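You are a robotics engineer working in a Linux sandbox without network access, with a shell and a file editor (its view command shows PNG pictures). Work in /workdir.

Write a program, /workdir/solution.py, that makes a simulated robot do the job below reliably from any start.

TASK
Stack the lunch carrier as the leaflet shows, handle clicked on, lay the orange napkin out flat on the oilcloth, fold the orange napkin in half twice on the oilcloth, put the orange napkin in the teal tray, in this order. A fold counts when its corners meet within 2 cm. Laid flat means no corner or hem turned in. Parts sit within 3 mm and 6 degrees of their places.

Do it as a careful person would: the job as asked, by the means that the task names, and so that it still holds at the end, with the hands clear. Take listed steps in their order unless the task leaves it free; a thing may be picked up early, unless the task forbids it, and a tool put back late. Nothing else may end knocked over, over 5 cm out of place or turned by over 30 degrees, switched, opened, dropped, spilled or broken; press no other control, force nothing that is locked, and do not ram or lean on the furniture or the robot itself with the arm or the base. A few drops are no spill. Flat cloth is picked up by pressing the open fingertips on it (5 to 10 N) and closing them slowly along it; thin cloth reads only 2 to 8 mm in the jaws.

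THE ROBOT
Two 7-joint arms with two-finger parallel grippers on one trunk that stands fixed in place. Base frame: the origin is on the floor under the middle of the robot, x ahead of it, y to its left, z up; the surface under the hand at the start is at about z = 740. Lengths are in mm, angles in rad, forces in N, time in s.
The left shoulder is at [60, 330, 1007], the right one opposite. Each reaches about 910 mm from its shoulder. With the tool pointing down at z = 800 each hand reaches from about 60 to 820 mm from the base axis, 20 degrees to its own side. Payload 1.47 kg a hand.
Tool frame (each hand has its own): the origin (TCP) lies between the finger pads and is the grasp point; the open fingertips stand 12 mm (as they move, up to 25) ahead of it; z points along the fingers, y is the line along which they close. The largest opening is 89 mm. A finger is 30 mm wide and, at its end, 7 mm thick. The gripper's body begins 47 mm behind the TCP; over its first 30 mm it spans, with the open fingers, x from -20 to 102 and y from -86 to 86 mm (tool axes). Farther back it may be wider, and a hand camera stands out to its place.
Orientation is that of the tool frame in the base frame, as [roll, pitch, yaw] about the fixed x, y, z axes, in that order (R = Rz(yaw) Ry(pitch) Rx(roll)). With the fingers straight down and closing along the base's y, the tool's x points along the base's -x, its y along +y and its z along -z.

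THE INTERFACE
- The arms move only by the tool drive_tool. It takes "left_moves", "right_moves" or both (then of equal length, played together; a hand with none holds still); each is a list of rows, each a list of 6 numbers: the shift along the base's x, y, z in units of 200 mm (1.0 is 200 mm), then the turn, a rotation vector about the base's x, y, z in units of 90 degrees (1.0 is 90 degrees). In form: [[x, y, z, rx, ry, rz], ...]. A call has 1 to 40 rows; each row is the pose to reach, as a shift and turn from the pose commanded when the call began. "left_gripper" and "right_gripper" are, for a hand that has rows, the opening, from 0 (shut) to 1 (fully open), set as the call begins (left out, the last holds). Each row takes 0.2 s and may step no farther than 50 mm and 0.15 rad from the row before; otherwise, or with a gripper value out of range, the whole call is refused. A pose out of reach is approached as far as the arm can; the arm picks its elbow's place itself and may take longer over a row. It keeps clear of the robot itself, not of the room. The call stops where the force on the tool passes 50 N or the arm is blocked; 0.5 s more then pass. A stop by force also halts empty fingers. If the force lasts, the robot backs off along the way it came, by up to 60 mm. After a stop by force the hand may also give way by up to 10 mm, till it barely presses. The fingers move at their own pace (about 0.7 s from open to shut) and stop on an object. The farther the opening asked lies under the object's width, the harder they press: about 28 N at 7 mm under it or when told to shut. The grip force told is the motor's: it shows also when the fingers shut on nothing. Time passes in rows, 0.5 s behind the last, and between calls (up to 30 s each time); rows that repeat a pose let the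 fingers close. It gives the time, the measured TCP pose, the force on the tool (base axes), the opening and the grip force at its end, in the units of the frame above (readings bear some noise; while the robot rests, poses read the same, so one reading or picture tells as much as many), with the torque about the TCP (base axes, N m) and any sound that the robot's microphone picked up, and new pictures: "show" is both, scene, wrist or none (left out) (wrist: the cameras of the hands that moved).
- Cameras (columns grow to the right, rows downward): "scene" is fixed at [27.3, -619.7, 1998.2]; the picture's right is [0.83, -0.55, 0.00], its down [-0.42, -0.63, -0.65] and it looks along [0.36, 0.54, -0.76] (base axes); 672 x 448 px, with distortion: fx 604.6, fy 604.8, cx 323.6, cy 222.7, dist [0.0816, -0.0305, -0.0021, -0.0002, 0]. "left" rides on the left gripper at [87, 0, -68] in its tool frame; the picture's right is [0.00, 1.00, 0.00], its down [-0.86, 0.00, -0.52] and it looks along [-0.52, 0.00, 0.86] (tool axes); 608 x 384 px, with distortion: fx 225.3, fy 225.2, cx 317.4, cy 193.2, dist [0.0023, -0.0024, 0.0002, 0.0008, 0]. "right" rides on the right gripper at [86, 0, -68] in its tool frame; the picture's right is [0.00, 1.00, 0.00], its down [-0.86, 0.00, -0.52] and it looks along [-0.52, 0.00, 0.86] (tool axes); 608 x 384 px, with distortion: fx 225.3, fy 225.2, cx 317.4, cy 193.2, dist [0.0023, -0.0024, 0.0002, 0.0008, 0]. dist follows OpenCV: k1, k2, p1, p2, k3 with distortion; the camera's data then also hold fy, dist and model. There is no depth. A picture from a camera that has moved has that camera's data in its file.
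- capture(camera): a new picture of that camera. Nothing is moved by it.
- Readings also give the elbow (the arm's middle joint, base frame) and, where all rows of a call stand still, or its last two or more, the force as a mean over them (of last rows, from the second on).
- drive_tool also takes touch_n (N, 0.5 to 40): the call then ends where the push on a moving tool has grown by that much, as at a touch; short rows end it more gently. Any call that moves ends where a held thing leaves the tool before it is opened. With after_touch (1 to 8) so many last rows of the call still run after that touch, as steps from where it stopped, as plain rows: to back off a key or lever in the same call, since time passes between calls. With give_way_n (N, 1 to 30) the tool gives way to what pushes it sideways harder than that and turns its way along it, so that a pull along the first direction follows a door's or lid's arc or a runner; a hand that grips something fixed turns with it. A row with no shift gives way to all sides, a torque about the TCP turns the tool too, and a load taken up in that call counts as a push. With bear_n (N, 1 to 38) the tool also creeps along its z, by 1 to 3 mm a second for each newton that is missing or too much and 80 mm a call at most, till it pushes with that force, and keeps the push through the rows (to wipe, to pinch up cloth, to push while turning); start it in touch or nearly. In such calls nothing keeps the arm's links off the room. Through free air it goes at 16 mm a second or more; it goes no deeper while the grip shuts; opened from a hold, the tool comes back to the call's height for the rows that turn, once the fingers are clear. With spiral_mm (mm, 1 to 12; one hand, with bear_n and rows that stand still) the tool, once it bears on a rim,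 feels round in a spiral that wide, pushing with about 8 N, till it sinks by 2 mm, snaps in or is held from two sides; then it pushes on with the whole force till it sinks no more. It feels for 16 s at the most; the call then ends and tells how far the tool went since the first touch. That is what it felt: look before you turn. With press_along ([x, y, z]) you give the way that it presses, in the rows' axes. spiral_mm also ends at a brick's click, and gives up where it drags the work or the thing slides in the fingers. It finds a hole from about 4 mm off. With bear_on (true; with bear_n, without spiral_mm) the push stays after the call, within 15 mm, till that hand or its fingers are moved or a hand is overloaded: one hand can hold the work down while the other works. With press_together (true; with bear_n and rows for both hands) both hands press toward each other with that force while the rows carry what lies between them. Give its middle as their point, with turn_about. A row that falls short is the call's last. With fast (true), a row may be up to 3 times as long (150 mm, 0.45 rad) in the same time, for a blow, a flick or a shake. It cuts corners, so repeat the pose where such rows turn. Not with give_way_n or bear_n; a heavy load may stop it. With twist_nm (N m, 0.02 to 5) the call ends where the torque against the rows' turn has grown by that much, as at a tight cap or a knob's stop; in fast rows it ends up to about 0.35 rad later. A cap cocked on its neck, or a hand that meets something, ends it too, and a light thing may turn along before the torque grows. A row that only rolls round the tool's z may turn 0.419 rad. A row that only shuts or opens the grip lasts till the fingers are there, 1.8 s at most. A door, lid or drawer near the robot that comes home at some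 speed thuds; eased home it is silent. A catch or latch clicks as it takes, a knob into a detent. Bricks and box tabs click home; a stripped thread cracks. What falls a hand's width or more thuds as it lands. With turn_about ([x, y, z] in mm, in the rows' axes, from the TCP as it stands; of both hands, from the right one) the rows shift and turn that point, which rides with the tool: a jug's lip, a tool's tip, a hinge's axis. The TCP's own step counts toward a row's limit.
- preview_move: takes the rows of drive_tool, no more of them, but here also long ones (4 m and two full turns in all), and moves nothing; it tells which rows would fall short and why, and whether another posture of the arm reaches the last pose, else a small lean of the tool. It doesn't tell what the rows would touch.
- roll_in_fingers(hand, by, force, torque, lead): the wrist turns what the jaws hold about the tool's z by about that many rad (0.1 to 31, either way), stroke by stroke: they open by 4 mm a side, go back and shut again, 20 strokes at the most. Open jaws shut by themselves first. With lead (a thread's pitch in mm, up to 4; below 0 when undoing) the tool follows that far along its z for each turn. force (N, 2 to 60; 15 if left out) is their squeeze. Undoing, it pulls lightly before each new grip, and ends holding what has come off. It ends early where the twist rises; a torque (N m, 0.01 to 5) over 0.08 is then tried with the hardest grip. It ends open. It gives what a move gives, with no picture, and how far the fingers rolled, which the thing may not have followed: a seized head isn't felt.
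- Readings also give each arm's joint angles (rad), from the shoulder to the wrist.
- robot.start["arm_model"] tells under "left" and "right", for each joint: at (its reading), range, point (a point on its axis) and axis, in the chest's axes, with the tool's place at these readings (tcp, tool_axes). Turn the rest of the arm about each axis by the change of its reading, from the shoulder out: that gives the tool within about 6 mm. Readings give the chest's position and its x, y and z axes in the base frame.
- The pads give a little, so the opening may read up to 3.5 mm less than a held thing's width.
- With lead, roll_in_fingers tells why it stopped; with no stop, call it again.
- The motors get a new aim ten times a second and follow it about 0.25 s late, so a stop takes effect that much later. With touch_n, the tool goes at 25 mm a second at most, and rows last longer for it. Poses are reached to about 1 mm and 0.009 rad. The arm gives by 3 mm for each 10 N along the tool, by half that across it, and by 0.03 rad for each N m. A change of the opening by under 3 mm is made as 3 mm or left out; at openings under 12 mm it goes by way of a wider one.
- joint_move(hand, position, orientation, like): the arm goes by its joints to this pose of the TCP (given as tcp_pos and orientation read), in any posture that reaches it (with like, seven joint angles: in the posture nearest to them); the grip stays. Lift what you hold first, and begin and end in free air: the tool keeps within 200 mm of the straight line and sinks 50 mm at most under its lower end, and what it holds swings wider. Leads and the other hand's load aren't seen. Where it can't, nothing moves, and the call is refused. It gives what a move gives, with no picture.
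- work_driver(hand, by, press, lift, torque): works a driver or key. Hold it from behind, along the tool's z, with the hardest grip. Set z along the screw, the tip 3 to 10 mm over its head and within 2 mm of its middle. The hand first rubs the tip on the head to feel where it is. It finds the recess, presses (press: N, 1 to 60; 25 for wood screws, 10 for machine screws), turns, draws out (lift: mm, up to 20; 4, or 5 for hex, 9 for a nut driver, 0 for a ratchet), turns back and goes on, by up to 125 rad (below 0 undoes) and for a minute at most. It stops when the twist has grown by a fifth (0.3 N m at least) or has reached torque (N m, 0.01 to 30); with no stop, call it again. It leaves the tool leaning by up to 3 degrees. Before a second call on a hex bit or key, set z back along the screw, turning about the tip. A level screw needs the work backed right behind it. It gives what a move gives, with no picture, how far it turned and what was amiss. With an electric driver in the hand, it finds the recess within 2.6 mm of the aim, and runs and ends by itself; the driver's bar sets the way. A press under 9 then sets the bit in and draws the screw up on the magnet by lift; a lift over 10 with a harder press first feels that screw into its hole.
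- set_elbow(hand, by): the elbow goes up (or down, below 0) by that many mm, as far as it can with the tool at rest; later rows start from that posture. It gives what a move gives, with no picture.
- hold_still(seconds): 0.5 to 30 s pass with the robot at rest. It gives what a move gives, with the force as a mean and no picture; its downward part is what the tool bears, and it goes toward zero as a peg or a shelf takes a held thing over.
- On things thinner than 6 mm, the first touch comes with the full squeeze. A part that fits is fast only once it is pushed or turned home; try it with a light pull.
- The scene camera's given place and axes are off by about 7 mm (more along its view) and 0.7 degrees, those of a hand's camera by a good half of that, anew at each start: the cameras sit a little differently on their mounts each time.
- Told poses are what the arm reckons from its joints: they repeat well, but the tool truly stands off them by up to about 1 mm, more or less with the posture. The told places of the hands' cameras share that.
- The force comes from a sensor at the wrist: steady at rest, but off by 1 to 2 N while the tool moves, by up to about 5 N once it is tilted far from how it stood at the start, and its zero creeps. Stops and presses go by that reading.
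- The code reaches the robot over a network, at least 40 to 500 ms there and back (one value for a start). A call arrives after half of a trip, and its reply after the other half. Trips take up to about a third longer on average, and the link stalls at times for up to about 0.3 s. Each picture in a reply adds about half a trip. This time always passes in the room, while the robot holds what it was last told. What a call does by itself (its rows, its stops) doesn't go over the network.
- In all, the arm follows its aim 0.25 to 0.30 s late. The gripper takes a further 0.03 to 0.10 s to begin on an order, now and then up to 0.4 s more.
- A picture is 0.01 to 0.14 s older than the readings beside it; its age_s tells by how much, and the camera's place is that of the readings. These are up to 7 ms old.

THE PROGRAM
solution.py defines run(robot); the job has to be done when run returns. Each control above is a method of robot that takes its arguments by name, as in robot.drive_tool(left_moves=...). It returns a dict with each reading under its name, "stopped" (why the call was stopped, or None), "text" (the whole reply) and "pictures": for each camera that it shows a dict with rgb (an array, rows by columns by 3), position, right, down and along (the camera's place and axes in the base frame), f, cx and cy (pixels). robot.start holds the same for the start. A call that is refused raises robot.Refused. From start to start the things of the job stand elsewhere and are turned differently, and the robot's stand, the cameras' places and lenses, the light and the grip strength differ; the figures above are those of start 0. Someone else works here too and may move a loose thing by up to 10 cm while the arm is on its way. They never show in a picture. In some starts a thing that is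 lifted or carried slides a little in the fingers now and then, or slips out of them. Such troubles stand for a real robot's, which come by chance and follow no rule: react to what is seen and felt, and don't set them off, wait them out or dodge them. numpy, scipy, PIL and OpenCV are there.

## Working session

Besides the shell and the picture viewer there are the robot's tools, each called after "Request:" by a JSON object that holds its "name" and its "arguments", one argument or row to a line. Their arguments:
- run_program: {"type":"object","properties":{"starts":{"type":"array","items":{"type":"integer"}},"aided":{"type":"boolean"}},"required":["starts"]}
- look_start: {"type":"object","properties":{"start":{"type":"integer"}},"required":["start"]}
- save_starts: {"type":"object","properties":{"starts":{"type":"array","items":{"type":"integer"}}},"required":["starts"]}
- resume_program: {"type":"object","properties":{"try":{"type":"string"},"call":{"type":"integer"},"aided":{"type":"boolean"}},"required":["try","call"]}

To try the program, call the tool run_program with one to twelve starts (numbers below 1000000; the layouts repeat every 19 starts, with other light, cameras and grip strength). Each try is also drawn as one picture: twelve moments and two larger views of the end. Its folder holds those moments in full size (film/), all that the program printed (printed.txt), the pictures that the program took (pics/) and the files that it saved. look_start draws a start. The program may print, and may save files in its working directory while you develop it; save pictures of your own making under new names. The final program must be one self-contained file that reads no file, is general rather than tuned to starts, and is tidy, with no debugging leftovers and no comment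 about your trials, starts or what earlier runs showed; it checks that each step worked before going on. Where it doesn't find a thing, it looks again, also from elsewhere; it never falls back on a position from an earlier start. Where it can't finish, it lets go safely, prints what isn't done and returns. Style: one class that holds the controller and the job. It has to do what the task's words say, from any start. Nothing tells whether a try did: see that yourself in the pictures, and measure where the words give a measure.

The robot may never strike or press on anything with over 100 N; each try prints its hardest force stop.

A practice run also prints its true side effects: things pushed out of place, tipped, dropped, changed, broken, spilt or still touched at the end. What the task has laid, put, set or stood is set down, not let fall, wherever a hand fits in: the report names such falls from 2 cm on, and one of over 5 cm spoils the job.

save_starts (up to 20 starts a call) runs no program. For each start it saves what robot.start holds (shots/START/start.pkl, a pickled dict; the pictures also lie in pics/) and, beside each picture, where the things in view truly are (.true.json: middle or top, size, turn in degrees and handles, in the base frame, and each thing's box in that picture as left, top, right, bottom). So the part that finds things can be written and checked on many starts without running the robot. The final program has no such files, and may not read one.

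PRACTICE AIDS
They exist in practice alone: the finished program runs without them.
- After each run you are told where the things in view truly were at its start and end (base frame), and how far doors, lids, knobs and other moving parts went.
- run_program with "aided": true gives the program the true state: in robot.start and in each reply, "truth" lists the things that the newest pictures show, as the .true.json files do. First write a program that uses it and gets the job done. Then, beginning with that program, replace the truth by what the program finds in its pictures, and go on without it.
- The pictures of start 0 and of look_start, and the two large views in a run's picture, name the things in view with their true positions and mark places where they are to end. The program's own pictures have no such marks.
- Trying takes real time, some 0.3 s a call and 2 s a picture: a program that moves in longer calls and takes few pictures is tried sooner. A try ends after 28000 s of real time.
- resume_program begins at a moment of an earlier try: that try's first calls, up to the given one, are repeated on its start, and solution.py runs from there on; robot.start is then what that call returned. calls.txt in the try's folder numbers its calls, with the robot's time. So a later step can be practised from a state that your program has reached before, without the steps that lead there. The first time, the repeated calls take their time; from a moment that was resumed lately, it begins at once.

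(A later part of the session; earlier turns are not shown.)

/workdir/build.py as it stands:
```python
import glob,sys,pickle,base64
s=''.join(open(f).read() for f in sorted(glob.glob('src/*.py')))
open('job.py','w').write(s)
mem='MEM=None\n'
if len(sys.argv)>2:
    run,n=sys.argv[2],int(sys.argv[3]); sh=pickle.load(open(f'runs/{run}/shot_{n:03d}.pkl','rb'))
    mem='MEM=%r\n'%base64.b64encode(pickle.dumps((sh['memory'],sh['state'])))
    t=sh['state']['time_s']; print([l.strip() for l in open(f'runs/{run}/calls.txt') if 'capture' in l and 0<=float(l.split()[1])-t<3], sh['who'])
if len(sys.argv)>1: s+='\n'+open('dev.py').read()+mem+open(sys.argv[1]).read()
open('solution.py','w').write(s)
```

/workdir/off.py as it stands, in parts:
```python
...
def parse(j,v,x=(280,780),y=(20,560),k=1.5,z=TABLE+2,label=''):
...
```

```bash
cd /workdir; cat src/20_camera.py src/30_edges.py src/40_parts.py
```

```text
    # ---------------------------------------------------------------- pictures

    def make_view(self, hand, picture):
        left, _, right = np.linalg.svd(np.column_stack([picture["right"], picture["down"], picture["along"]]))
        told = vec(*picture["position"]), left @ right
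        view = SimpleNamespace(
            hand=hand, told=told, pose=nudged(told, self.mount[hand]), tool=self.pose(hand), gap=self.gap(hand),
            image=cv2.GaussianBlur(picture["rgb"].astype(np.float32), (0, 0), 0.7), dist=vec(*picture["dist"]),
            matrix=np.array([[picture["f"], 0, picture["cx"]], [0, picture["fy"], picture["cy"]], [0, 0, 1.0]]))
        view.free = self.beside_fingers(view)
        return view

    def look(self, hand):
        return self.make_view(hand, self.robot.capture(camera=hand)["pictures"][hand])

    def lookout(self, hand, target, height, rotation):
        """Tool pose at a height from which the hand's camera looks at a target, as nearly as the arm can."""
        eye, along = rotation @ CAMERA_PLACE, rotation @ CAMERA_ALONG
        return self.within_reach(hand, (target + along * (height + eye[2] - target[2]) / along[2] - eye, rotation))

    def look_at(self, hand, target, height, rotation, **options):
        self.travel(hand, self.lookout(hand, target, height, rotation), **options)
        return self.look(hand)

    @staticmethod
    def project(view, points):
        q = (points - view.pose[0]) @ view.pose[1]
        x, y = (np.clip(q[..., k] / np.maximum(q[..., 2], 1e-3), -2.5, 2.5) for k in (0, 1))
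        k1, k2, p1, p2 = view.dist[:4]
        r2 = x * x + y * y
        radial = 1 + k1 * r2 + k2 * r2 * r2
        bent = np.stack([x * radial + 2 * p1 * x * y + p2 * (r2 + 2 * x * x),
                         y * radial + 2 * p2 * x * y + p1 * (r2 + 2 * y * y)], -1)
        return bent * np.diag(view.matrix)[:2] + view.matrix[:2, 2]

    @staticmethod
    def rays(view, pixels):
        flat = cv2.undistortPoints(np.asarray(pixels, float).reshape(-1, 1, 2), view.matrix, view.dist)[:, 0]
        return unit(np.column_stack([flat, np.ones(len(flat))]) @ view.pose[1].T)

    def on_level(self, view, pixels, z):
        rays = self.rays(view, pixels)
        return view.pose[0] + rays * ((z - view.pose[0][2]) / np.minimum(rays[:, 2:], -1e-3))

    @staticmethod
    def pick(image, pixels):
        """Values of an image at pixels of any array shape; zero outside it."""
        flat = pixels.reshape(-1, 2).astype(np.float32)
        padded = np.pad(flat, ((0, -len(flat) % 256), (0, 0))).reshape(-1, 256, 2)
        values = cv2.remap(image, padded, None, cv2.INTER_LINEAR).reshape(-1, *image.shape[2:])
        return values[:len(flat)].reshape(pixels.shape[:-1] + image.shape[2:])

    def colours(self, view, points):
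        """The colours seen toward points, and which of these are in the picture and clear of the fingers."""
        pixels = self.project(view, points)
        return self.pick(view.image, pixels), self.pick(view.free, pixels) > 0.99

    def gripper_boxes(self, gap):
        """Rough boxes round the fingers and their links, as (x, y, z) ranges in the tool frame."""
        tip, inner = self.tip_length(gap), gap / 2
        boxes = [((-45, 45), (-55, 55), (-240, -88))]
        for side in (1, -1):
            boxes += [((-16, 16), (side * inner, side * (inner + 8)), (tip - 22, tip)),
                      ((-16, 16), (side * inner, side * (inner + 14)), (tip - 45, tip - 22)),
                      ((-20, 20), (side * (inner - 4), side * (inner + 24)), (tip - 62, tip - 45)),
                      ((-20, 20), (0, side * (inner + 42)), (-88, tip - 62))]
        return boxes

    @lru_cache
    def hand_model(self, gap):
        """Boxes round the gripper and its camera, and points all through them."""
        boxes = self.gripper_boxes(gap) + [((70, 103), (-16, 16), (-88, -47)), ((30, 90), (-12, 12), (-130, -80))]
        return np.array(boxes), np.vstack([box_corners(*(np.linspace(a, b, max(int(abs(b - a) / 18), 1) + 2) for a, b in box))
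                                           for box in boxes])

    def beside_fingers(self, view):
        """Mask of the part of a hand's picture that its own gripper leaves free."""
        free = np.ones(view.image.shape[:2], np.uint8)
        for box in self.gripper_boxes(view.gap)[1:] + [((-37, 37), (-40, 40), (-80, -76))]:
            corners = self.project(view, apply(view.tool, box_corners(*box)))
            cv2.fillConvexPoly(free, cv2.convexHull(corners.astype(np.int32)), 0)
        free[-30:] = 0
        return cv2.erode(free, np.ones((7, 7), np.uint8), borderValue=0).astype(np.float32)

    @staticmethod
    def tints(colours):
        """Log ratios of red and of blue to green, and log brightness."""
        log = np.log(colours + 8)
        return log[..., 0] - log[..., 1], log[..., 2] - log[..., 1], log[..., 1]

    def top_view(self, view, z):
        """A level over the table as a grid of spots 2 mm apart, their colours and which of them are in view."""
        spots = grid(np.arange(280, 900, 2), np.arange(-460, 800, 2), z)
        return (spots, *self.colours(view, spots))

    @staticmethod
    def blobs(mask, least):
        """The connected patches of a mask with at least so many cells, the largest first."""
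        labels = ndimage.label(ndimage.binary_opening(mask))[0]
        sizes = np.bincount(labels.ravel())
        return [labels == k for k in np.argsort(-sizes) if k and sizes[k] >= least]

    # ---------------------------------------------------------------- the oilcloth, and the cameras' mounts

    def yellow(self, colours):
        red, blue, light = self.tints(colours)
        return (red > -0.12) & (red < 0.26) & (blue < -0.55 - red) & (light > 4.0)

    def find_dots(self, view):
        """Centres of the oilcloth's dots in a picture."""
        ground = cv2.medianBlur(view.image.astype(np.uint8), 13).astype(np.float32)
        red, blue, _ = self.tints(ground)
        inside = ndimage.binary_erosion((abs(red - 0.07) < 0.22) & (blue < -0.4) & (view.free > 0), iterations=6)
        rise = view.image[..., 2] - ground[..., 2]
        dots = []
        for v, u in zip(*np.nonzero(inside & (rise > 12) & (rise == ndimage.maximum_filter(rise, 9)))):
            patch = rise[v - 6:v + 7, u - 6:u + 7] - 0.4 * rise[v, u]
            labels = ndimage.label(patch > 0)[0]
            blob = labels == labels[6, 6]
            if blob[1:-1, 1:-1].sum() == blob.sum():
                dots.append(vec(u - 6, v - 6) + ndimage.center_of_mass(blob * patch)[::-1])
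        return np.array(dots)

    def camera_from_dots(self, view):
        """The camera's pose in the frame of the dot lattice, and the cells of the dots; None if they are too few."""
        dots = self.find_dots(view)
        if len(dots) < 20:
            return None
        spots = self.on_level(view, dots, TABLE)
        links = (spots[:, None] - spots[None]).reshape(-1, 3)
        links = links[abs(norm(links) - DOT_PITCH.mean()) < 5]
        angle = np.degrees(np.angle(np.sum((links[:, 0] + 1j * links[:, 1]) ** 4))) / 4
        results = []
        for yaw in (angle, angle + 90):
            seed = spots[np.argmin(norm(spots - np.median(spots, 0)))]
            trial = SimpleNamespace(**vars(view))
            trial.pose = chain(inverse((seed, turn(UP, yaw))), view.pose)
            for radius, tolerance in ((100, 9), (150, 6), (400, 5), (400, 1.5)):
                flat = self.on_level(trial, dots, 0)[:, :2]
                cells = np.round(flat / DOT_PITCH)
                good = (norm(flat) < radius) & (norm(flat - cells * DOT_PITCH) < tolerance)
                if good.sum() < 8:
                    break
                points, start = np.column_stack([cells * DOT_PITCH, 0 * cells[:, 0]])[good], trial.pose

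                def misfit(change):
                    trial.pose = nudged(start, change)
                    return (self.project(trial, points) - dots[good]).ravel()

                fit = least_squares(misfit, np.zeros(6), loss="cauchy", f_scale=0.4, x_scale="jac")
                trial.pose = nudged(start, fit.x)
            else:
                results.append((np.median(abs(fit.fun)) * len(dots) / good.sum(), good.sum(), trial.pose, cells[good]))
        best = min(results, key=lambda result: result[0], default=None)
        return best[2:] if best and best[0] < 0.4 and best[1] >= 18 else None

    def solve_mounts(self, sightings):
        """Fit both cameras' mounting errors and the oilcloth's pose to (view, camera pose on the lattice, cells)."""
        def lattice(view, seen, mount):
            return chain(nudged(view.told, mount), inverse(seen))

        def mounts(x):
            return {LEFT: x[:6], RIGHT: x[6:12]}

        def misfit(x):
            errors = [x[:12] / np.tile([10, 10, 10, 0.03, 0.03, 0.03], 2)]
            for view, seen, _ in sightings:
                eye = nudged(view.told, mounts(x)[view.hand])
                tilt = Rotation.from_matrix(turn(UP, -x[14]) @ eye[1] @ seen[1].T)
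                half_turn = turn(UP, 180 * round(tilt.magnitude() / np.pi))
                offset = turn(UP, -x[14]) @ (eye[0] - vec(x[12], x[13], TABLE)) - half_turn @ seen[0]
                errors += [np.r_[wrap(offset[:2], DOT_PITCH), offset[2]] / 0.6,
                           (tilt * Rotation.from_matrix(half_turn)).as_rotvec() / 0.001]
            return np.concatenate(errors)

        first = lattice(*sightings[0][:2], np.zeros(6))
        x = np.r_[np.zeros(12), first[0][:2], wrap(heading(first[1][:, 0]), 180)]
        x = least_squares(misfit, x, loss="soft_l1", f_scale=2, x_scale="jac").x
        self.mount = mounts(x)
        frame = vec(x[12], x[13], TABLE), turn(UP, x[14])
        cells = np.vstack([
            np.round(apply(chain(inverse(frame), lattice(view, seen, self.mount[view.hand])),
                           np.column_stack([own * DOT_PITCH, 0 * own[:, 0]]))[:, :2] / DOT_PITCH)
            for view, seen, own in sightings])
        middle = [max(range(-8, 9), key=lambda k: np.sum(abs(column - k) <= 4)) for column in cells.T]
        self.oilcloth = apply(frame, np.r_[middle * DOT_PITCH, 0]), frame[1]

    def calibrate(self):
        """Find the oilcloth and learn from its dots how the cameras sit on the hands."""
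        self.move_both({hand: [(at_height(self.pose(hand)[0], SAFE_HEIGHT + 30), facing(180))] for hand in OTHER},
                       {hand: 0 for hand in OTHER})
        for target in (vec(540, 300, TABLE), vec(540, 100, TABLE), vec(540, 520, TABLE)):
            spots, colours, seen = self.top_view(self.look_at(LEFT, target, 1060, facing(180, 20)), TABLE)
            cloth = self.blobs(self.yellow(colours) & seen, 10000)
            if cloth:
                break
        else:
            raise RuntimeError("the oilcloth wasn't found")
        middle, sightings = spots[cloth[0]].mean(0), []
        for hand, views in CALIBRATION_VIEWS.items():
            for x, y, yaw, pitch in views:
                view = self.look_at(hand, middle + (x, y, 0), SAFE_HEIGHT, facing(yaw, pitch))
                seen = self.camera_from_dots(view)
                if seen:
                    sightings.append((view, *seen))
                if sum(sighting[0].hand == hand for sighting in sightings) == 3:
                    break
            if hand == LEFT:
                self.park(hand)
        if {sighting[0].hand for sighting in sightings} != {LEFT, RIGHT}:
            raise RuntimeError("the oilcloth's dots couldn't be made out")
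        self.solve_mounts(sightings)

    # ---------------------------------------------------------------- fitting shapes to pictures

    def trace(self, view, pose, shape):
        """Where the camera sees a shape's edges: their points in its frame, pixels, outward normals and visibility."""
        points, tangents, width, height, end = shape.edges[:, :15].reshape(-1, 5, 3).transpose(1, 0, 2)
        eye = apply(inverse(pose), view.pose[0])
        across = np.cross(unit(points - eye), tangents)
        outward = unit(across) * np.where((across * end).sum(1) < 0, -1, 1)[:, None]
        points = points + outward * shape.edges[:, 15:16] + sum(
            half * np.sign((half * outward).sum(1))[:, None] for half in (width, height))
        pixels, ahead, outside = (self.project(view, apply(pose, points + step)) for step in (0, tangents, outward))
        normals = unit(ahead - pixels)[:, ::-1] * [-1, 1]
        normals *= np.sign((normals * (outside - pixels)).sum(1))[:, None]
        sight = points[:, None] + unit(eye - points)[:, None] * np.arange(4, 200, 6)[:, None]
        hidden = ((norm(sight[..., :2]) < POT_RADIUS + 1) & (sight[..., 2] < shape.body_height)).any(1)
        side_on = ~end.any(1) | (abs((across * end).sum(1)) > 0.6)
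        return points, pixels, normals, side_on & ~hidden & (self.pick(view.free, pixels) > 0.99)

    def edge_hits(self, view, pose, shape, span):
        """For each edge sample, the best matching pixel within span of it and how well it matches."""
        points, pixels, normals, seen = self.trace(view, pose, shape)
        offsets = np.arange(-span - 1, span + 1.1, 0.5)
        lines = pixels[:, None] + normals[:, None] * offsets[:, None]
        profiles = sum(self.pick(view.image, lines + normals[:, None, ::-1] * [-k, k]) for k in (-1, 0, 1)) / 3
        slopes = (profiles[:, 2:] - profiles[:, :-2]) / (profiles.mean((1, 2)) + 20)[:, None, None]
        red, blue = (tint[:, 2:] - tint[:, :-2] for tint in self.tints(profiles)[:2])
        strength = np.choose(shape.edges[:, 16:].astype(int),
                             [norm(slopes) / 1.7, slopes[..., 0], -1.5 * red - 0.7 * blue, red])
        before, peak, after = strength[:, :-2], strength[:, 1:-1], strength[:, 2:]
        merit = np.maximum(peak, 0) * (peak >= before) * (peak >= after)
        best = np.arange(len(merit)), np.argmax(merit * np.exp(-0.7 * (offsets[2:-2] / span) ** 2), 1)
        bend = np.minimum(before + after - 2 * peak, -1e-6)[best]
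        offset = offsets[2:-2][best[1]] + 0.25 * np.clip((before - after)[best] / bend, -1, 1)
        return SimpleNamespace(points=points, pixels=pixels + normals * offset[:, None], normals=normals, seen=seen,
                               weight=np.clip((merit[best] - 0.02) / 0.05, 0, 1) * seen)

    def support(self, views, pose, shape, span=1.0):
        """The share of a shape's visible edges that the pictures bear out."""
        hits = [self.edge_hits(view, pose, shape, span) for view in views]
        return sum(hit.weight.sum() for hit in hits) / max(sum(hit.seen.sum() for hit in hits), len(shape.edges) / 4)

    def fit_shape(self, views, pose, shape, freedom=ON_TABLE, spans=(5, 3, 2, 1.5)):
        """Refine a shape's pose; freedom is how far it may be off along and about its own axes."""
        start, x = pose, np.zeros(6)
        scale = np.r_[freedom[:3], np.radians(freedom[3:])]
        for span in spans:
            hits = [self.edge_hits(view, nudged(start, x * scale), shape, span) for view in views]

            def misfit(trial):
                moved = nudged(start, trial * scale)
                return np.concatenate([((self.project(view, apply(moved, hit.points)) - hit.pixels) * hit.normals).sum(1)
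                                       for view, hit in zip(views, hits)])

            for tolerance in (span, span / 2, span / 4):
                errors = misfit(x)
                slopes = np.column_stack([misfit(x + step) - errors for step in 1e-3 * np.eye(6)]) / 1e-3
                weights = np.concatenate([hit.weight for hit in hits]) / (1 + (errors / tolerance) ** 2)
                x = x - np.linalg.solve(slopes.T * weights @ slopes + 2 * np.eye(6), slopes.T * weights @ errors + 2 * x)
        return nudged(start, x * scale)

    def best_turn(self, views, pose, shape, angles):
        """The turn of a shape about its own z axis that the pictures bear out best."""
        poses = [(pose[0], pose[1] @ turn(UP, angle)) for angle in angles]
        scores = [self.support(views, candidate, shape, 1.5) for candidate in poses]
        return poses[np.argmax(ndimage.uniform_filter1d(scores, 3, mode="nearest"))]

    # ---------------------------------------------------------------- finding the parts

    def tiers(self):
        return min(len(self.stack), 3)

    def carrier_edges(self):
        """The edges that show the carrier's turn, those of its round top, and the height of its body."""
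        level = TIER * (self.tiers() - 1)
        marks = bar_edges(HANDLE_FOOT) if HANDLE in self.stack else rod_edges(level + 45.6 if level else 20)
        if LID not in self.stack:
            top = [rim_edges(level)]
        else:
            top = [disc_edges(level + TIER)] + [knob_edges(level + TIER)] * (HANDLE not in self.stack)
        return marks, np.vstack(top), level + POT_HEIGHT - 2

    def shape_of(self, name):
        if name != CARRIER:
            return SHAPES[name]
        marks, top, height = self.carrier_edges()
        return shape(marks, top, SOCKET.edges, body_height=height)

    def past_load(self, view):
        """The view without the part of it that the hand's load hides."""
        held = self.held[view.hand]
        if not held:
            return view
        free = np.ones_like(view.free)
        for corners in BULK[held.name]:
            pixels = self.project(view, apply(chain(view.tool, held.pose), corners))
            cv2.fillConvexPoly(free, cv2.convexHull(pixels.astype(np.int32)), 0)
        return SimpleNamespace(**{**vars(view), "free": view.free * cv2.erode(free, np.ones((9, 9)))})

    @staticmethod
    def ring_mean(feature, inner, outer):
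        """Mean of a top view's feature over a ring round each spot."""
        radius = norm(grid(np.arange(-70, 71, 2), np.arange(-70, 71, 2), 0))
        ring = (radius >= inner) & (radius <= outer)
        return cv2.filter2D(feature.astype(np.float32), -1, ring / ring.sum(), borderType=cv2.BORDER_CONSTANT)

    @staticmethod
    def peaks(spots, score, least):
        cells = (score > least) & (score == ndimage.maximum_filter(score, 25))
        return spots[cells][np.argsort(-score[cells])][:6]

    def spot_rim(self, view, name, foot):
        """An open pot standing at a height, found by its dark rim and told from the others by what is in it."""
        spots, colours, seen = self.top_view(view, foot + 52)
        light = np.log(colours[..., 0] + 8)
        groove = np.clip((ndimage.grey_closing(light, 7) - light) / 0.3, 0, 1) * seen
        score = (self.ring_mean(groove, 52, 55) - self.ring_mean(groove, 60, 64) / 2) / np.maximum(
            self.ring_mean(seen, 52, 55), 0.6)
        for centre in self.peaks(spots, score, 0.35):
            food = seen & (norm(spots - centre) < 25)
            if food.sum() < 40:
                continue
            red, blue, _ = self.tints(np.median(colours[food], 0))
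            if name == (YELLOW if red < 0.16 else RED if red + blue > 0.2 else CARRIER):
                pose = self.fit_shape([view], (at_height(centre, foot), np.eye(3)), RIM)
                if self.support([view], pose, RIM) > 0.6:
                    return pose
        return None

    def spot_lid(self, view, foot=TABLE):
        spots, colours, seen = self.top_view(view, foot + 8)
        red, blue, light = self.tints(colours)
        pale = (abs(red) < 0.14) & (blue > -0.32) & (light > 4.3) & seen
        share = [self.ring_mean(pale, *ring) / np.maximum(self.ring_mean(seen, *ring), 0.5)
                 for ring in ((34, 52), (60, 68))]
        for centre in self.peaks(spots, share[0] - share[1] / 2, 0.6):
            outline = DISC if HANDLE in self.stack else SHAPES[LID]
            pose = self.fit_shape([view], (at_height(centre, foot), np.eye(3)), outline, spans=(8, 5, 3, 2))
            knob, visible = self.colours(view, apply(pose, 28 * UP))
            dark = visible and knob[1] < 0.65 * np.median(colours[seen & (norm(spots - centre) < 45), 1])
            knobbed = HANDLE in self.stack or dark and self.support([view], pose, KNOB, 2.5) > 0.6
            if knobbed and self.support([view], pose, outline) > 0.6:
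                return pose
        return None

    def spot_pot(self, view, name):
        pose = self.spot_rim(view, name, TABLE)
        return pose and self.best_turn([view], pose, EARS, np.arange(0, 180, 1.5))

    def spot_carrier(self, view):
        level = TIER * (self.tiers() - 1)
        if LID in self.stack:
            top = self.spot_lid(view, TABLE + level + TIER)
        else:
            top = self.spot_rim(view, self.stack[-1], TABLE + level)
        if not top:
            return None
        known = self.parts.get(CARRIER, top)[1]
        whole = self.shape_of(CARRIER)
        pose = self.best_turn([view], (at_height(top[0], TABLE), known), whole, np.arange(-90, 90, 1.5))
        pose = self.fit_shape([view], pose, whole, spans=(3, 2))
        if self.edge_hits(view, pose, shape(self.carrier_edges()[0], body_height=whole.body_height), 1).weight.sum() < 30:
            return None
        sides = [pose, (pose[0], pose[1] @ turn(UP, 180))]
        marks = [self.socket_mark(view, side, whole.body_height) for side in sides]
        if CARRIER in self.parts or max(marks) > 0.25:
            return sides[int(marks[1] > marks[0] + 0.25)]
        return None

    def strips(self, view, z, matches, length):
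        """Middle and heading of each narrow patch of about this length whose tints match."""
        spots, colours, seen = self.top_view(view, z)
        red, blue, _ = self.tints(colours)
        wood = seen & (red > 0.08) & (red < 0.36) & (blue > -0.62) & (blue < -0.28)
        if not wood.any():
            return
        for blob in self.blobs(matches(red - np.median(red[wood]), blue - np.median(blue[wood])) & seen, length):
            points = spots[blob] - spots[blob].mean(0)
            along, across = np.linalg.svd(points, full_matrices=False)[2][:2]
            ends = np.percentile(points @ along, (0, 100))
            if 0.9 < np.ptp(ends) / length < 1.25 and np.ptp(points @ across) < 40:
                yield spots[blob].mean(0) + along * ends.mean(), heading(along)

    def spot_handle(self, view):
        """The handle, standing on its caps or lying on either side."""
        def reddish(red, blue):
            return (red > 0.06) & (red < 0.42) & (red + blue > 0.12)

        for middle, yaw in self.strips(view, TABLE + 18, reddish, 154):
            options = []
            for roll, height in ((0, 22), (90, 9), (-90, 9)):
                rotation = turn(UP, yaw) @ turn(X, roll)
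                pose = at_height(middle, TABLE + height) - 22 * rotation[:, 2], rotation
                pose = self.fit_shape([view], pose, BAR, self.lying(pose), (8, 5, 3, 2))
                caps = self.colours(view, apply(pose, box_corners((-71, -65, 65, 71), [0], (4, 7, 10))) + 5 * UP)
                red, blue, _ = self.tints(caps[0])
                shine = np.mean((red < 0.15) & (blue > -0.3) & caps[1]) if roll else 0.45
                if self.support([view], pose, BAR, 1.5) > 0.55:
                    options.append((shine, roll, pose))
            if options:
                return max(options)[2]
        return None

    def spot_spoon(self, view):
        for middle, yaw in self.strips(view, TABLE + 6, lambda red, blue: (red < -0.4) & (blue < 0.1), 86):
            for along in (toward(yaw), -toward(yaw)):
                pose = at_height(middle - 43 * along, TABLE + 6), axes(along, np.cross(UP, along))
                bowl, seen = self.colours(view, apply(pose, box_corners((-9, 9), [0], (116, 128, 140))))
                red, blue, _ = self.tints(bowl)
                if np.mean((abs(red) < 0.15) & (blue > -0.3) & seen) > 0.6:
                    return self.fit_shape([view], pose, SHAPES[SPOON], self.lying(pose))
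        return None

    @staticmethod
    def lying(pose):
        """How far a part that rests on the table in this pose may be off, along and about its own axes."""
        upright = abs(pose[1][2]) > 0.7
        return np.r_[np.where(upright, 0.3, 20), np.where(upright, 10, 0.02)]

    def socket_mark(self, view, pose, body_height):
        """How clearly the socket's dark mouth shows where a pose of the carrier has it."""
        hits = self.edge_hits(view, pose, shape(SOCKET.edges, body_height=body_height), 1.5)
        return np.quantile(hits.weight, 0.3)

    def spot(self, name, view):
        """Look for a part anywhere in a picture and note its pose; returns whether it was found."""
        finders = {CARRIER: self.spot_carrier, LID: self.spot_lid, HANDLE: self.spot_handle, SPOON: self.spot_spoon}
        pose = finders[name](view) if name in finders else self.spot_pot(view, name)
        if pose:
            self.parts[name] = self.fit_shape([view], pose, self.shape_of(name), self.lying(pose), (3, 2, 1.5))
        return bool(pose)

    def track(self, name, view, least=0.58):
        """Refine a part's pose from a picture; returns whether it is still about where it was."""
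        view, outline = self.past_load(view), self.shape_of(name)
        pose = self.fit_shape([view], self.parts[name], outline, np.minimum(self.lying(self.parts[name]), 2))
        there = self.support([view], pose, outline) > least
        if there:
            self.parts[name] = pose
        return there

    def notice(self, name, view):
        """Note a part's new place if a picture happens to show that it has been moved."""
        known = self.parts[name]
        if self.spot(name, view) and norm(self.parts[name][0] - known[0]) < 5:
            self.parts[name] = known

    def glance(self, name, hand, places):
        """Look for a part at each (x, y, yaw of the camera) till it is found; returns whether it was."""
        self.clear_for(hand)
        return any(self.spot(name, self.look_at(hand, vec(x, y, TABLE), 1040, facing(yaw, 20), gap=0))
                   for x, y, yaw in places)

    def around(self, name):
        """Places to look at so that a part shows beside the fingers, from several sides."""
        return [(*(self.parts[name][0] + 60 * toward(yaw))[:2], yaw) for yaw in (180, 120, 240)]

    def search(self, name, hand=RIGHT):
        """Look for a part where it was last seen, then all over the table."""
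        if not self.glance(name, hand, (self.around(name) if name in self.parts else []) + SEARCH_VIEWS):
            raise RuntimeError(f"the {name} wasn't found")
```

```bash
cd /workdir; cat src/50_carrier.py; cat lg; cat off.py; python build.py x_full.py; python -c "import ast;ast.parse(open('solution.py').read())"
```

```text
    # ---------------------------------------------------------------- picking and placing

    def posts(self, without=None):
        """What stands on the table, as rows of x, y, radius and top of upright cylinders."""
        rows = []
        for name, pose in self.parts.items():
            if name == CARRIER:
                top = POT_HEIGHT + TIER * (self.tiers() - 1)
                own = [(0, 0, POT_RADIUS, top + 8 * (LID in self.stack)), (0, SOCKET_OFFSET, 10, SOCKET_HEIGHT)]
                own += [(x, 0, *size) for x in (ROD_OFFSET, -ROD_OFFSET) for size in ((3, ROD_HEIGHT), (15, top - 8))]
                own += [(x, 0, 12, HANDLE_FOOT + 30) for x in range(-68, 69, 17)] * (HANDLE in self.stack)
                own += [(0, SOCKET_OFFSET, 24, 160)] * (SPOON in self.stack)
            elif name in (RED, YELLOW):
                own = [(x, 0, 14, 46) for x in (ROD_OFFSET, -ROD_OFFSET)]
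                own += [(0, 0, POT_RADIUS, POT_HEIGHT)] * (name != without)
            else:
                continue
            rows += [(*apply(pose, (x, y, 0))[:2], radius, TABLE + top) for x, y, radius, top in own]
        return np.array(rows)

    @staticmethod
    def room(points, posts):
        """Least distance between points and the posts."""
        points = points[:, None]
        return np.maximum(norm(points[..., :2] - posts[:, :2]) - posts[:, 2], points[..., 2] - posts[:, 3]).min()

    def clearance(self, pose, gap, posts):
        """Least distance between the gripper at a pose and the posts."""
        return self.room(apply(pose, self.hand_model(gap)[1]), posts)

    def ease(self, hand, pose):
        """How comfortably an arm takes a pose; below zero it can't."""
        return min(self.spare_reach(hand, pose) / 2, (self.spare_twist(hand, pose) - 10) / 2)

    def clear_for(self, hand):
        """Park the other hand if it is over the work."""
        other = OTHER[hand]
        if self.pose(other)[0][1] * np.sign(SHOULDER[other][1]) < 450:
            self.park(other)

    def take(self, name, choose, gap, widths):
        """Pick a part up with the grasp that choose offers; returns the hand that holds it."""
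        self.search(name)
        for _ in range(5):
            hand, planned = choose(None)
            self.clear_for(hand)
            above = self.within_reach(hand, shifted(planned, 110 * UP))
            self.travel(hand, above, gap=gap)
            view = self.look(hand)
            if not (self.track(name, view, 0.75) or self.spot(name, view)):
                self.search(name, hand)
                continue
            for neighbour in set(self.parts) & {CARRIER, RED, YELLOW} - {name}:
                self.notice(neighbour, view)
            grasp = choose((hand, planned))[1]
            if norm(grasp[0] - planned[0]) < 12 and angle_between(grasp[1], planned[1]) < 10:
                break
        else:
            raise RuntimeError(f"the {name} doesn't stay put")
        self.go(hand, self.within_reach(hand, shifted(grasp, 70 * UP)), shifted(grasp, 30 * UP), step=25, rest=1)
        if self.move(hand, grasp, touch_n=6, rest=1) and self.error(hand, grasp) > 4:
            raise RuntimeError(f"the fingers met something over the {name}")
        self.set_gap(hand, 0, 2)
        if not widths[0] < self.gap(hand) < widths[1]:
            self.set_gap(hand, gap, 2)
            raise RuntimeError(f"the fingers didn't close on the {name}")
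        found = self.parts.pop(name)
        self.held[hand] = SimpleNamespace(name=name, pose=chain(inverse(self.pose(hand)), found), origin=found, gap=gap)
        self.go(hand, shifted(self.pose(hand), 15 * UP), step=8)
        return hand

    def best_grasp(self, name, candidates, gap, planned):
        """Of (grasp, pose at the carrier, merit), the one with most room and reach; a planned one is kept to."""
        posts, options = self.posts(name), []
        for grasp, over, merit in candidates:
            room = self.clearance(grasp, gap, posts) - 2
            for hand in planned[:1] if planned else OTHER:
                ease = max(self.ease(hand, pose) for pose in over)
                margin = min(room, self.ease(hand, grasp), ease, 10)
                bonus = merit + (hand == RIGHT) + min(ease, 40) / 20
                if planned:
                    bonus -= angle_between(grasp[1], planned[1][1]) / 2
                options.append((margin + bonus, margin, hand, grasp))
        _, margin, hand, grasp = max(options, key=lambda option: option[0])
        if margin < -1 and not planned:
            raise RuntimeError(f"no hand can get at the {name}")
        return hand, grasp

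    def gauge(self, hand, views, freedom=IN_PINCH):
        """Measure how the hand's load sits in the fingers."""
        held = self.held[hand]
        outline, best = SHAPES[held.name], (0, None)
        for spans in ((4, 3, 2), (8, 5, 3, 2), (20, 14, 9, 5, 3, 2)):
            pose = self.fit_shape(views, chain(self.pose(hand), held.pose), outline, freedom, spans)
            support = self.support(views, pose, outline, 1.5)
            if support > best[0] + 0.05:
                best = support, pose
        if best[0] < 0.5:
            raise RuntimeError(f"the {held.name} isn't in the fingers as it should be")
        held.pose = chain(inverse(self.pose(hand)), best[1])

    def tool_for(self, hand, pose):
        """The tool pose that brings the hand's load to a pose."""
        return chain(pose, inverse(self.held[hand].pose))

    def let_go(self, hand):
        """Open the fingers and draw them back off the load."""
        self.set_gap(hand, self.held[hand].gap, 2)
        self.held[hand] = None
        pose = self.pose(hand)
        self.go(hand, *(self.within_reach(hand, shifted(pose, -back * pose[1][:, 2])) for back in (20, 40, 60)))

    def put_back(self, hand):
        """Set the hand's load down where it came from, if it is still in the fingers."""
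        held = self.held[hand]
        self.parts[held.name] = held.origin
        if self.gap(hand) > 0.5:
            self.clear_for(hand)
            self.travel(hand, self.tool_for(hand, shifted(held.origin, 60 * UP)))
            self.lower(hand, shifted(held.origin, 40 * UP), held.origin)
            self.let_go(hand)
        self.held[hand] = None

    # ---------------------------------------------------------------- stacking the carrier

    def seat(self, height, angle=0.0):
        """The pose of a part whose foot is at a height over the carrier's, turned by an angle against it."""
        return chain(self.parts[CARRIER], (height * UP, turn(UP, angle)))

    def line_up(self, hand, freedom):
        """Hold the load over the carrier and measure both; returns the angle at which it is to go on."""
        for _ in range(3):
            overs = {angle: self.tool_for(hand, self.seat(ROD_HEIGHT + 12, angle)) for angle in (0, 180)}
            angle = max(overs, key=lambda a: min(self.ease(hand, shifted(overs[a], -20 * UP)), 25)
                        - angle_between(overs[a][1], self.pose(hand)[1]) / 90)
            self.travel(hand, self.within_reach(hand, overs[angle]))
            view = self.look(hand)
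            self.gauge(hand, [view], freedom)
            if self.track(CARRIER, view, 0.5):
                return angle
            self.search(CARRIER, OTHER[hand])
            self.clear_for(hand)
        raise RuntimeError("the carrier doesn't stay put")

    def lower(self, hand, start, end):
        """Lower the load from one pose toward another till it touches; returns how far above that it is then."""
        ready = self.tool_for(hand, start)
        if self.pose(hand)[0][2] > ready[0][2] + 20:
            self.go(hand, shifted(ready, 15 * UP), step=20)
        self.go(hand, ready, step=8, rest=2)
        self.settle(hand, ready)
        self.move(hand, self.tool_for(hand, shifted(end, -6 * UP)), touch_n=4, step=8)
        return self.height_over(hand, end)

    def height_over(self, hand, pose):
        return chain(self.pose(hand), self.held[hand].pose)[0][2] - pose[0][2]

    def feel_in(self, hand, end, radius):
        """Push the load, which has touched short of its end pose, on lightly; on a rim, let it feel its way."""
        for search in ({}, {"spiral_mm": radius}):
            if self.height_over(hand, end) > 3:
                self.drive(**{hand + "_moves": [[0.0] * 6] * 8}, bear_n=7, press_along=[0, 0, -1], **search)

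    def put_on(self, hand, start, foot, freedom=IN_PINCH):
        """Lower the load onto the carrier from one height of its foot to another, and let go there."""
        for _ in range(4):
            angle = self.line_up(hand, freedom)
            end = self.seat(foot, angle)
            if self.lower(hand, self.seat(start, angle), end) < 15:
                self.feel_in(hand, end, 3)
            if abs(self.height_over(hand, end)) <= 3:
                return self.let_go(hand)
        raise RuntimeError(f"the {self.held[hand].name} doesn't go down onto the carrier")

    def pot_grasp(self, name, planned):
        """A pinch on the pot's wall, best at right angles to its ears."""
        candidates = []
        for angle in np.arange(0, 360, 7.5):
            for side in (90, -90):
                local = 52.5 * toward(angle) + (POT_HEIGHT + 5) * UP, facing(angle + side)
                overs = [chain(self.seat(ROD_HEIGHT - 25, flip), local) for flip in (0, 180)]
                candidates.append((chain(self.parts[name], local), overs, 3 * abs(toward(angle)[1])))
        return self.best_grasp(name, candidates, POT_GAP, planned)

    def put_pot(self, name):
        hand = self.take(name, lambda planned: self.pot_grasp(name, planned), POT_GAP, (0.5, 10))
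        self.put_on(hand, ROD_HEIGHT - 38, TIER * self.tiers())

    def lid_grasp(self, planned):
        grasps = [(self.parts[LID][0] + 38.5 * UP, facing(yaw)) for yaw in range(0, 360, 10)]
        overs = [chain(self.seat(ROD_HEIGHT + 48), (0 * UP, facing(yaw))) for yaw in (0, 180)]
        candidates = [(grasp, overs, -angle_between(grasp[1], facing(160)) / 60) for grasp in grasps]
        return self.best_grasp(LID, candidates, 44, planned)

    def put_lid(self):
        hand = self.take(LID, self.lid_grasp, 44, (14, 26))
        held = self.held[hand]
        held.pose = held.pose[0], held.pose[1] @ turn(UP, heading(held.pose[1][0]))
        self.put_on(hand, 3 * TIER + 16, 3 * TIER, (2, 2, 2, 3, 3, 0.01))

    def handle_grasp(self, planned):
        """A standing handle is taken across its middle; a lying one beside it, to clear the lid's knob later."""
        pose, candidates = self.parts[HANDLE], []
        standing = pose[1][2, 2] > 0.7
        for offset in [0] if standing else (-34, 34):
            for flip in (0, 180):
                place = at_height(apply(pose, (offset, 0, 22)), TABLE + (34 if standing else 27))
                grasp = place, facing(heading(pose[1][:, 0]) + flip)
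                overs = [chain(self.seat(ROD_HEIGHT, angle), chain(inverse(pose), grasp)) for angle in (0, 180)]
                candidates.append((grasp, overs, -2 * np.sign(offset * grasp[1][:, 0] @ pose[1][:, 0])))
        return self.best_grasp(HANDLE, candidates, 34, planned)

    def put_handle(self):
        hand = self.take(HANDLE, self.handle_grasp, 30, (10, 22))
        self.put_on(hand, ROD_HEIGHT + 6, HANDLE_FOOT + 2, (3, 1, 2, 0.5, 4, 0.5))

    def click_handle(self):
        """Press on the handle with the shut fingers till its catch is heard."""
        self.search(CARRIER)
        for offset in (0, 45, -45):
            options = [(hand, chain(self.seat(HANDLE_FOOT + 30 + self.tip_length(0), angle), (offset * X, DOWN)))
                       for hand in OTHER for angle in (0, 180)]
            hand, top = max(options, key=lambda option: min(self.ease(*option), 20) + (option[0] == RIGHT)
                            - angle_between(option[1][1], self.pose(option[0])[1]) / 360)
            self.clear_for(hand)
            self.travel(hand, shifted(top, 15 * UP), gap=0)
            if not self.move(hand, shifted(top, -4 * UP), touch_n=5, step=5):
                raise RuntimeError("the handle isn't where it was seen")
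            self.set_gap(hand, 0, 12, bear_n=36, press_along=[0, 0, -1])
            self.clicked = "snap" in self.sound or "click" in self.sound
            self.go(hand, shifted(top, 30 * UP), step=15)
            if self.clicked:
                return
        raise RuntimeError("the handle doesn't click")

    def spoon_grasp(self, planned):
        """A pinch on the grip with the camera toward the bowl, leaning a little toward the carrier's free side."""
        pose = self.parts[SPOON]
        along = pose[1][:, 2]
        lean = 6 * np.sign(np.cross(UP, self.parts[CARRIER][0] - pose[0]) @ along)
        rotation = turn(along, lean) @ facing(heading(along) + 180)
        return RIGHT, (apply(pose, 40 * UP) - 21.5 * rotation[:, 2], rotation)

    def hand_over_spoon(self):
        """The right hand stands the spoon upright in the air, and the left one takes it by the bowl."""
        self.travel(RIGHT, shifted(SPOON_WATCH, (0, 90, 30)))
        self.gauge(RIGHT, [self.look(RIGHT)], (3, 3, 3, 4, 4, 0.01))
        spoon = chain(self.pose(RIGHT), self.held[RIGHT].pose)
        spoon = spoon[0], axes(spoon[1][:, 2], X)
        local = max(((145 * UP, facing(yaw)) for yaw in (180, 0)), key=lambda local: min(
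            self.spare_twist(LEFT, chain(pose, local)) for pose in (spoon, self.spoon_seat(0))))
        grasp = chain(spoon, local)
        self.travel(LEFT, shifted(grasp, 50 * UP), grasp[0][2] + 50, gap=40)
        self.go(LEFT, grasp, touch_n=4, rest=1)
        self.set_gap(LEFT, 0, 2)
        if self.gap(LEFT) < 0.5:
            raise RuntimeError("the left hand missed the spoon")
        rest = apply(self.oilcloth, (-110, -150, 6)), turn(X, -65) @ turn(UP, 90)
        self.held[LEFT] = SimpleNamespace(name=SPOON, pose=inverse(local), origin=rest, gap=18)
        self.set_gap(RIGHT, 50, 2)
        self.held[RIGHT] = None
        self.go(RIGHT, SPOON_WATCH, rest=2)

    def gauge_spoon(self):
        """Let both cameras measure how the spoon hangs from the left hand."""
        upright = SPOON_WATCH[0] + (0, 112, -10), np.eye(3)
        self.travel(LEFT, self.tool_for(LEFT, upright), 1110)
        if self.error(RIGHT, SPOON_WATCH) > 5:
            self.travel(RIGHT, SPOON_WATCH)
        self.gauge(LEFT, [self.look(LEFT), self.look(RIGHT)], (25, 25, 5, 12, 12, 0.01))
        self.park(RIGHT)

    def spoon_is_in(self):
        """Whether the left camera sees the green grip go into the socket's mouth."""
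        points = apply(self.parts[CARRIER], [(0, SOCKET_OFFSET, SOCKET_HEIGHT + z) for z in (4, 10, -30, -37)])
        red, _, _ = self.tints(self.colours(self.look(LEFT), points)[0])
        return list(red < -0.3) == [True, True, False, False]

    def spoon_seat(self, rise):
        return chain(self.parts[CARRIER], (vec(0, SOCKET_OFFSET, SPOON_FOOT + rise), np.eye(3)))

    def put_spoon(self):
        self.take(SPOON, self.spoon_grasp, 20, (6, 14))
        self.hand_over_spoon()
        for _ in range(4):
            self.gauge_spoon()
            over = self.tool_for(LEFT, self.spoon_seat(SOCKET_HEIGHT + 15))
            along = self.parts[CARRIER][1][:, 0]
            beside = shifted(over, 130 * along * np.sign(along @ (SHOULDER[LEFT] - over[0])))
            self.travel(LEFT, shifted(beside, 160 * UP), over[0][2] + 160)
            if not self.track(CARRIER, self.look(LEFT), 0.45):
                self.search(CARRIER)
                self.park(RIGHT)
                continue
            self.go(LEFT, beside, over, step=30, rest=2)
            self.track(CARRIER, self.look(LEFT), 0.45)
            if self.lower(LEFT, self.spoon_seat(SOCKET_HEIGHT + 3), self.spoon_seat(0)) > 10:
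                self.feel_in(LEFT, self.spoon_seat(0), 5)
            if self.height_over(LEFT, self.spoon_seat(0)) < 15 and self.spoon_is_in():
                return self.let_go(LEFT)
            self.go(LEFT, (at_height(self.pose(LEFT)[0], over[0][2]), over[1]), beside, step=30)
        raise RuntimeError("the spoon doesn't go into its socket")

    def sits(self, name):
        """Look whether a part is in its place on the carrier, and note it if so."""
        self.stack.append(name)
        places = self.around(CARRIER) + SEARCH_VIEWS * (name not in self.parts)
        if self.attempt(lambda: self.glance(CARRIER, RIGHT, places)):
            self.parts.pop(name, None)
        else:
            self.stack.pop()
        return name in self.stack

    def stack_carrier(self):
        for name in (CARRIER, YELLOW):
            self.search(name)
        for name, put in ((RED, lambda: self.put_pot(RED)), (YELLOW, lambda: self.put_pot(YELLOW)),
                          (LID, self.put_lid), (HANDLE, self.put_handle)):
            self.achieve(f"the {name} isn't on the carrier", put, lambda: self.sits(name))
        self.achieve("the handle isn't clicked on", self.click_handle, lambda: self.clicked)
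        self.achieve("the spoon isn't in its socket", self.put_spoon,
                     lambda: SPOON not in self.parts and self.spoon_is_in())
        self.stack.append(SPOON)

#!/bin/bash
# lg run from to
grep -v "text: \(left\|right\) joints allow a turn about the tool's z of: \[[-0-9., ]*\]\( | right joints.*\]\)\?$" runs/$1/log.txt | awk -v a=${2:-0} -v b=${3:-99999} '{t=substr($1,2)+0} t>=a&&t<=b' | sed -e 's/  */ /g' -e 's/\[ /[/g' $( [ -z "$J" ] && echo '-e s/.j.\[[^]]*\]$//' ) | cut -c1-${W:-200}
from tl import *
import subprocess,types,glob as G
open('job.py','w').write(''.join(open(f).read() for f in sorted(G.glob('src/*.py'))))
from job import *
np.set_printoptions(precision=2,suppress=True,linewidth=170)
def J(): return LunchJob(types.SimpleNamespace(start={}))
def VW(j,s,h):
    j.state.update(s['state']); return j.make_view(h,s['pic'])
def img(v): return np.ascontiguousarray(v.image[:,:,::-1]).clip(0,255).astype(np.uint8)
def calib(run):
    j=J(); si=[]
    for n in 'calL0 calL1 calL2 calR0 calR1 calR2 survey car red yel'.split():
        v=VW(j,S(run,n),LEFT if 'L' in n else RIGHT); r=j.camera_from_dots(v)
        if r: si.append((v,*r))
    j.solve_mounts(si); j.si=si; return j
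import os
def cal(run):
    f=f'tmp/cal_{run}.pkl'
    if not os.path.exists(f):
        j=calib(run); pickle.dump((j.mount,j.oilcloth),open(f,'wb'))
    j=J(); j.mount,j.oilcloth=pickle.load(open(f,'rb')); return j
def over(j,v,pose,sh,half=90,k=3,centre=None,span=1.5):
    _,px,n,seen=j.trace(v,pose,sh); h=j.edge_hits(v,pose,sh,span)
    u=j.project(v,apply(pose,sh.edges[:,:3].mean(0)) if centre is None else centre); u=np.clip(u,0,[608,384]); x0,y0=int(u[0])-half,int(u[1])-half
    im=cv2.copyMakeBorder(img(v),300,300,300,300,0)[y0+300:y0+300+2*half,x0+300:x0+300+2*half]
    im=cv2.resize(im,None,fx=k,fy=k,interpolation=cv2.INTER_CUBIC)
    for p,s,w in zip((px-[x0,y0]+.5)*k-.5,seen,h.weight):
        if s: cv2.circle(im,(int(round(p[0])),int(round(p[1]))),1,(0,255,0) if w>.5 else (255,0,255),-1)
    return im
RUNS=[f'007_start{k}' for k in (4,8,12,13,15,16,25,28)]
def TR(run): return pickle.load(open(f'runs/{run}/truth.pkl','rb'))
def L(run,n):
    s=pickle.load(open(glob.glob(f'runs/{run}{"" if "_" in run else "*"}/shot_{n:03d}.pkl')[0],'rb')); j=J(); vars(j).update(s['memory']); j.state.update(s['state']); j.shot=s
    return j,j.make_view(s['hand'],s['pic'])
def film(run,ns,cols=3,scale=1,**k):
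    ims=[]
    for n in ns:
        j,v=L(run,n); im=bgr(j.shot['pic']); cv2.putText(im,f"{n} {v.hand[0]} {j.shot['who'][-40:]}",(5,378),0,0.5,(0,0,255),1); ims.append(im)
    mont(ims,cols,scale=scale,**k)
def top(j,v,x=(280,800),y=(-60,660),outline=True,truth=True,z=TABLE+2):
    spots,col,seen=j.top_view(v,z)
    a=np.ascontiguousarray(col[...,::-1].clip(0,255).astype(np.uint8))
    c=j.cloth_in(v) if outline else None
    if c:
        for p in c.outline[::2]: a[int((p[0]-280)/2),int((p[1]+460)/2)]=(255,0,0)
    a=np.ascontiguousarray(a[(x[0]-280)//2:(x[1]-280)//2,(y[0]+460)//2:(y[1]+460)//2][::-1,::-1])
    t={t['name']:t for t in j.shot.get('truth') or []}.get('orange napkin')
    if truth and t:
        for k,p in enumerate(t['own_corners']):
            u=(int((y[1]-p[1])/2),int((x[1]-p[0])/2)); cv2.circle(a,u,3,(0,255,0),1); cv2.putText(a,str(k),(u[0]+3,u[1]-3),0,0.4,(0,80,0),1)
    return a
def shots(run,key=''):
    out=[]
    for f in sorted(glob.glob(f'runs/{run}/shot_*.pkl')):
        if key in pickle.load(open(f,'rb'))['who']: out.append(int(f[-7:-4]))
    return out
def tops(runs,key,cols=None,scale=1,skip=0,**k):
    rows=[[top(*L(r,n),**k) for n in shots(r,key)[skip:]] for r in runs]
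    w=cols or max(map(len,rows)); ims=[]
    for row in rows: ims+=row+[np.zeros((1,1,3),np.uint8)]*(-len(row)%w)
    mont(ims,w,scale=scale)
def crops(run,ns,cols=4,box=(170,130,440,330),scale=1.6):
    ims=[]
    for n in ns:
        j,v=L(run,n); im=np.ascontiguousarray(bgr(j.shot['pic'])[box[1]:box[3],box[0]:box[2]]); cv2.putText(im,f"{n}{v.hand[0]}",(3,12),0,0.4,(255,0,0),1); ims.append(im)
    mont(ims,cols,scale=scale)
def scenes(run,ns=None,cols=3,box=(130,60,400,330),scale=2):
    fs=sorted(glob.glob(f'runs/{run}/pics/*scene.png')); fs=fs if ns is None else [fs[n] for n in ns]
    mont([cv2.imread(f)[box[1]:box[3],box[0]:box[2]] for f in fs],cols,scale=scale)
def parse(j,v,x=(280,780),y=(20,560),k=1.5,z=TABLE+2,label=''):
    sp=grid(np.arange(x[1],x[0],-2/k),np.arange(y[1],y[0],-2/k),z); col,_=j.colours(v,sp); a=np.ascontiguousarray(col[...,::-1].clip(0,255).astype(np.uint8))
    P=lambda p:(int(round((y[1]-p[1])*k/2)),int(round((x[1]-p[0])*k/2)))
    c=j.cloth_in(v,z)
    if c:
        for p in c.outline[::2]: cv2.circle(a,P(p),0,(255,0,0))
        for n,f in enumerate(j.facets(c)):
            for (i,m),s in f.items():
                cv2.circle(a,P(s[0]),2,(0,0,0),-1)
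                for key in ((i+1,m),(i,m+1)):
                    if key in f: cv2.line(a,P(s[0]),P(f[key][0]),[(0,0,0),(160,0,0),(0,120,0),(160,0,160)][n%4])
        for h in j.hems(c):
            cv2.polylines(a,[np.array([P(p) for p in h.points])],False,(255,0,255) if h.true>0.7 else (0,0,255),2 if h.true>0.4 else 1)
            for e,ok in zip((0,-1),h.corners):
                if ok: cv2.circle(a,P(h.points[e]),5,(255,0,255),1)
    t={t['name']:t for t in j.shot.get('truth') or []}.get('orange napkin')
    for n,p in enumerate(t['own_corners'] if t else []): cv2.circle(a,P(p),2,(0,255,0) if p[2]<743 else (255,255,0),-1)
    cv2.putText(a,label+('' if c and c.whole else ' cut'),(3,12),0,0.45,(255,255,255),1)
    return a
def seq(runs,key='see_napkin',cols=9,k=0.8,skip=0,upto=99,x=(280,760),y=(-210,330)):
    ims=[]
    for r in runs:
        ns=shots(r,key); ns=[n for n in ns if n+1 not in ns or L(r,n+1)[0].state['time_s']-L(r,n)[0].state['time_s']>15][skip:upto]; row=[]
        for n in ns:
            j,v=L(r,n); oy=j.oilcloth[0][1]; ox=j.oilcloth[0][0]-540; a=parse(j,v,x=(x[0]+ox,x[1]+ox),y=(oy+y[0],oy+y[1]),k=k,label=f'{r[9:]}:{n} {getattr(j,"kind","")[:5]}'); row.append(a)
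        ims+=row+[np.zeros((1,1,3),np.uint8)]*(-len(row)%cols)
    mont(ims,cols)
def zoom(items,cols=4,k=2.6,x=(-215,185),y=(-160,220),over=False):
    ims=[]
    for r,n in items:
        j,v=L(r,n); O=j.oilcloth[0]; xx=(O[0]+x[0],O[0]+x[1]); yy=(O[1]+y[0],O[1]+y[1])
        if over: ims.append(parse(j,v,x=xx,y=yy,k=k,label=f'{r}:{n}')); continue
        v.image=j.shot['pic']['rgb'].astype(np.float32)
        sp=grid(np.arange(xx[1],xx[0],-2/k),np.arange(yy[1],yy[0],-2/k),TABLE+2); col,_=j.colours(v,sp); a=np.ascontiguousarray((1.25*col[...,::-1]).clip(0,255).astype(np.uint8))
        t={t['name']:t for t in j.shot.get('truth') or []}.get('orange napkin')
        for p in t['own_corners'] if t else []: cv2.circle(a,(int((yy[1]-p[1])*k/2),int((xx[1]-p[0])*k/2)),2,(0,255,0) if p[2]<742 else (255,255,0),-1)
        cv2.putText(a,f'{r}:{n} {getattr(j,"kind","")} {getattr(j,"note","")}',(3,12),0,0.45,(255,255,255),1); ims.append(a)
    mont(ims,cols)
def recs(run):
    out=[]
    for l in open(f'runs/{run}/log.txt'):
        if ' REC ' in l:
            p=[x.strip() for x in l.split(' REC ')[1].split('|')]; out.append(dict(run=run,tag=p[0],kind=p[1],note=p[2],open=float(p[3].split()[1]),shot=int(p[4].split()[1])))
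    return out
def after(r):
    """the last picture of the look that follows a record"""
    n=r['shot']; t=L(r['run'],n)[0].state['time_s']
    while os.path.exists(f"runs/{r['run']}/shot_{n+1:03d}.pkl") and L(r['run'],n+1)[0].state['time_s']-t<9: n+=1
    return n
def tiles(rs,cols=6,k=1.6,x=(-235,175),y=(-165,225),name='tmp/a.png'):
    ims=[]
    for r in rs:
        if r is None: ims.append(np.zeros((1,1,3),np.uint8)); continue
        j,v=L(r['run'],after(r)); O=j.oilcloth[0]; xx=(O[0]+x[0],O[0]+x[1]); yy=(O[1]+y[0],O[1]+y[1])
        v.image=j.shot['pic']['rgb'].astype(np.float32)
        sp=grid(np.arange(xx[1],xx[0],-2/k),np.arange(yy[1],yy[0],-2/k),TABLE+2); col,_=j.colours(v,sp); col*=150/np.percentile(col[...,0],80); a=np.ascontiguousarray((1.15*col[...,::-1]).clip(0,255).astype(np.uint8))
        t={t['name']:t for t in j.shot.get('truth') or []}.get('orange napkin')
        for p in t['own_corners'] if t else []: cv2.circle(a,(int((yy[1]-p[1])*k/2),int((xx[1]-p[0])*k/2)),2,(0,255,0) if p[2]<742 else (255,255,0),-1)
        cv2.putText(a,f"{r['run'][9:]}:{r['tag']} {r['open']} {r['kind'][-12:]} {r['note'][:18]}",(2,11),0,0.38,(255,255,255),1); ims.append(a)
    mont(ims,cols)
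def allrecs(n): return [r for d in sorted(glob.glob(f'runs/{n}_*')) for r in recs(d[5:])]
def close(items,k=2.6,half=150,cols=6):
    ims=[]
    for r,n in items:
        j,v=L(r,n); t={t['name']:t for t in j.shot.get('truth') or []}.get('orange napkin'); m=np.array(t['centre']) if t else j.napkin
        v.image=j.shot['pic']['rgb'].astype(np.float32); xx=(m[0]-half,m[0]+half); yy=(m[1]-half,m[1]+half)
        sp=grid(np.arange(xx[1],xx[0],-2/k),np.arange(yy[1],yy[0],-2/k),TABLE+5); col,_=j.colours(v,sp); a=np.ascontiguousarray((1.2*col[...,::-1]).clip(0,255).astype(np.uint8))
        for p in t['own_corners'] if t else []: cv2.circle(a,(int((yy[1]-p[1])*k/2),int((xx[1]-p[0])*k/2)),2,(0,255,0) if p[2]<743 else (255,255,0),-1)
        cv2.putText(a,f'{r}:{n}',(3,12),0,0.45,(255,255,255),1); ims.append(a)
    mont(ims,min(cols,len(ims)))
```

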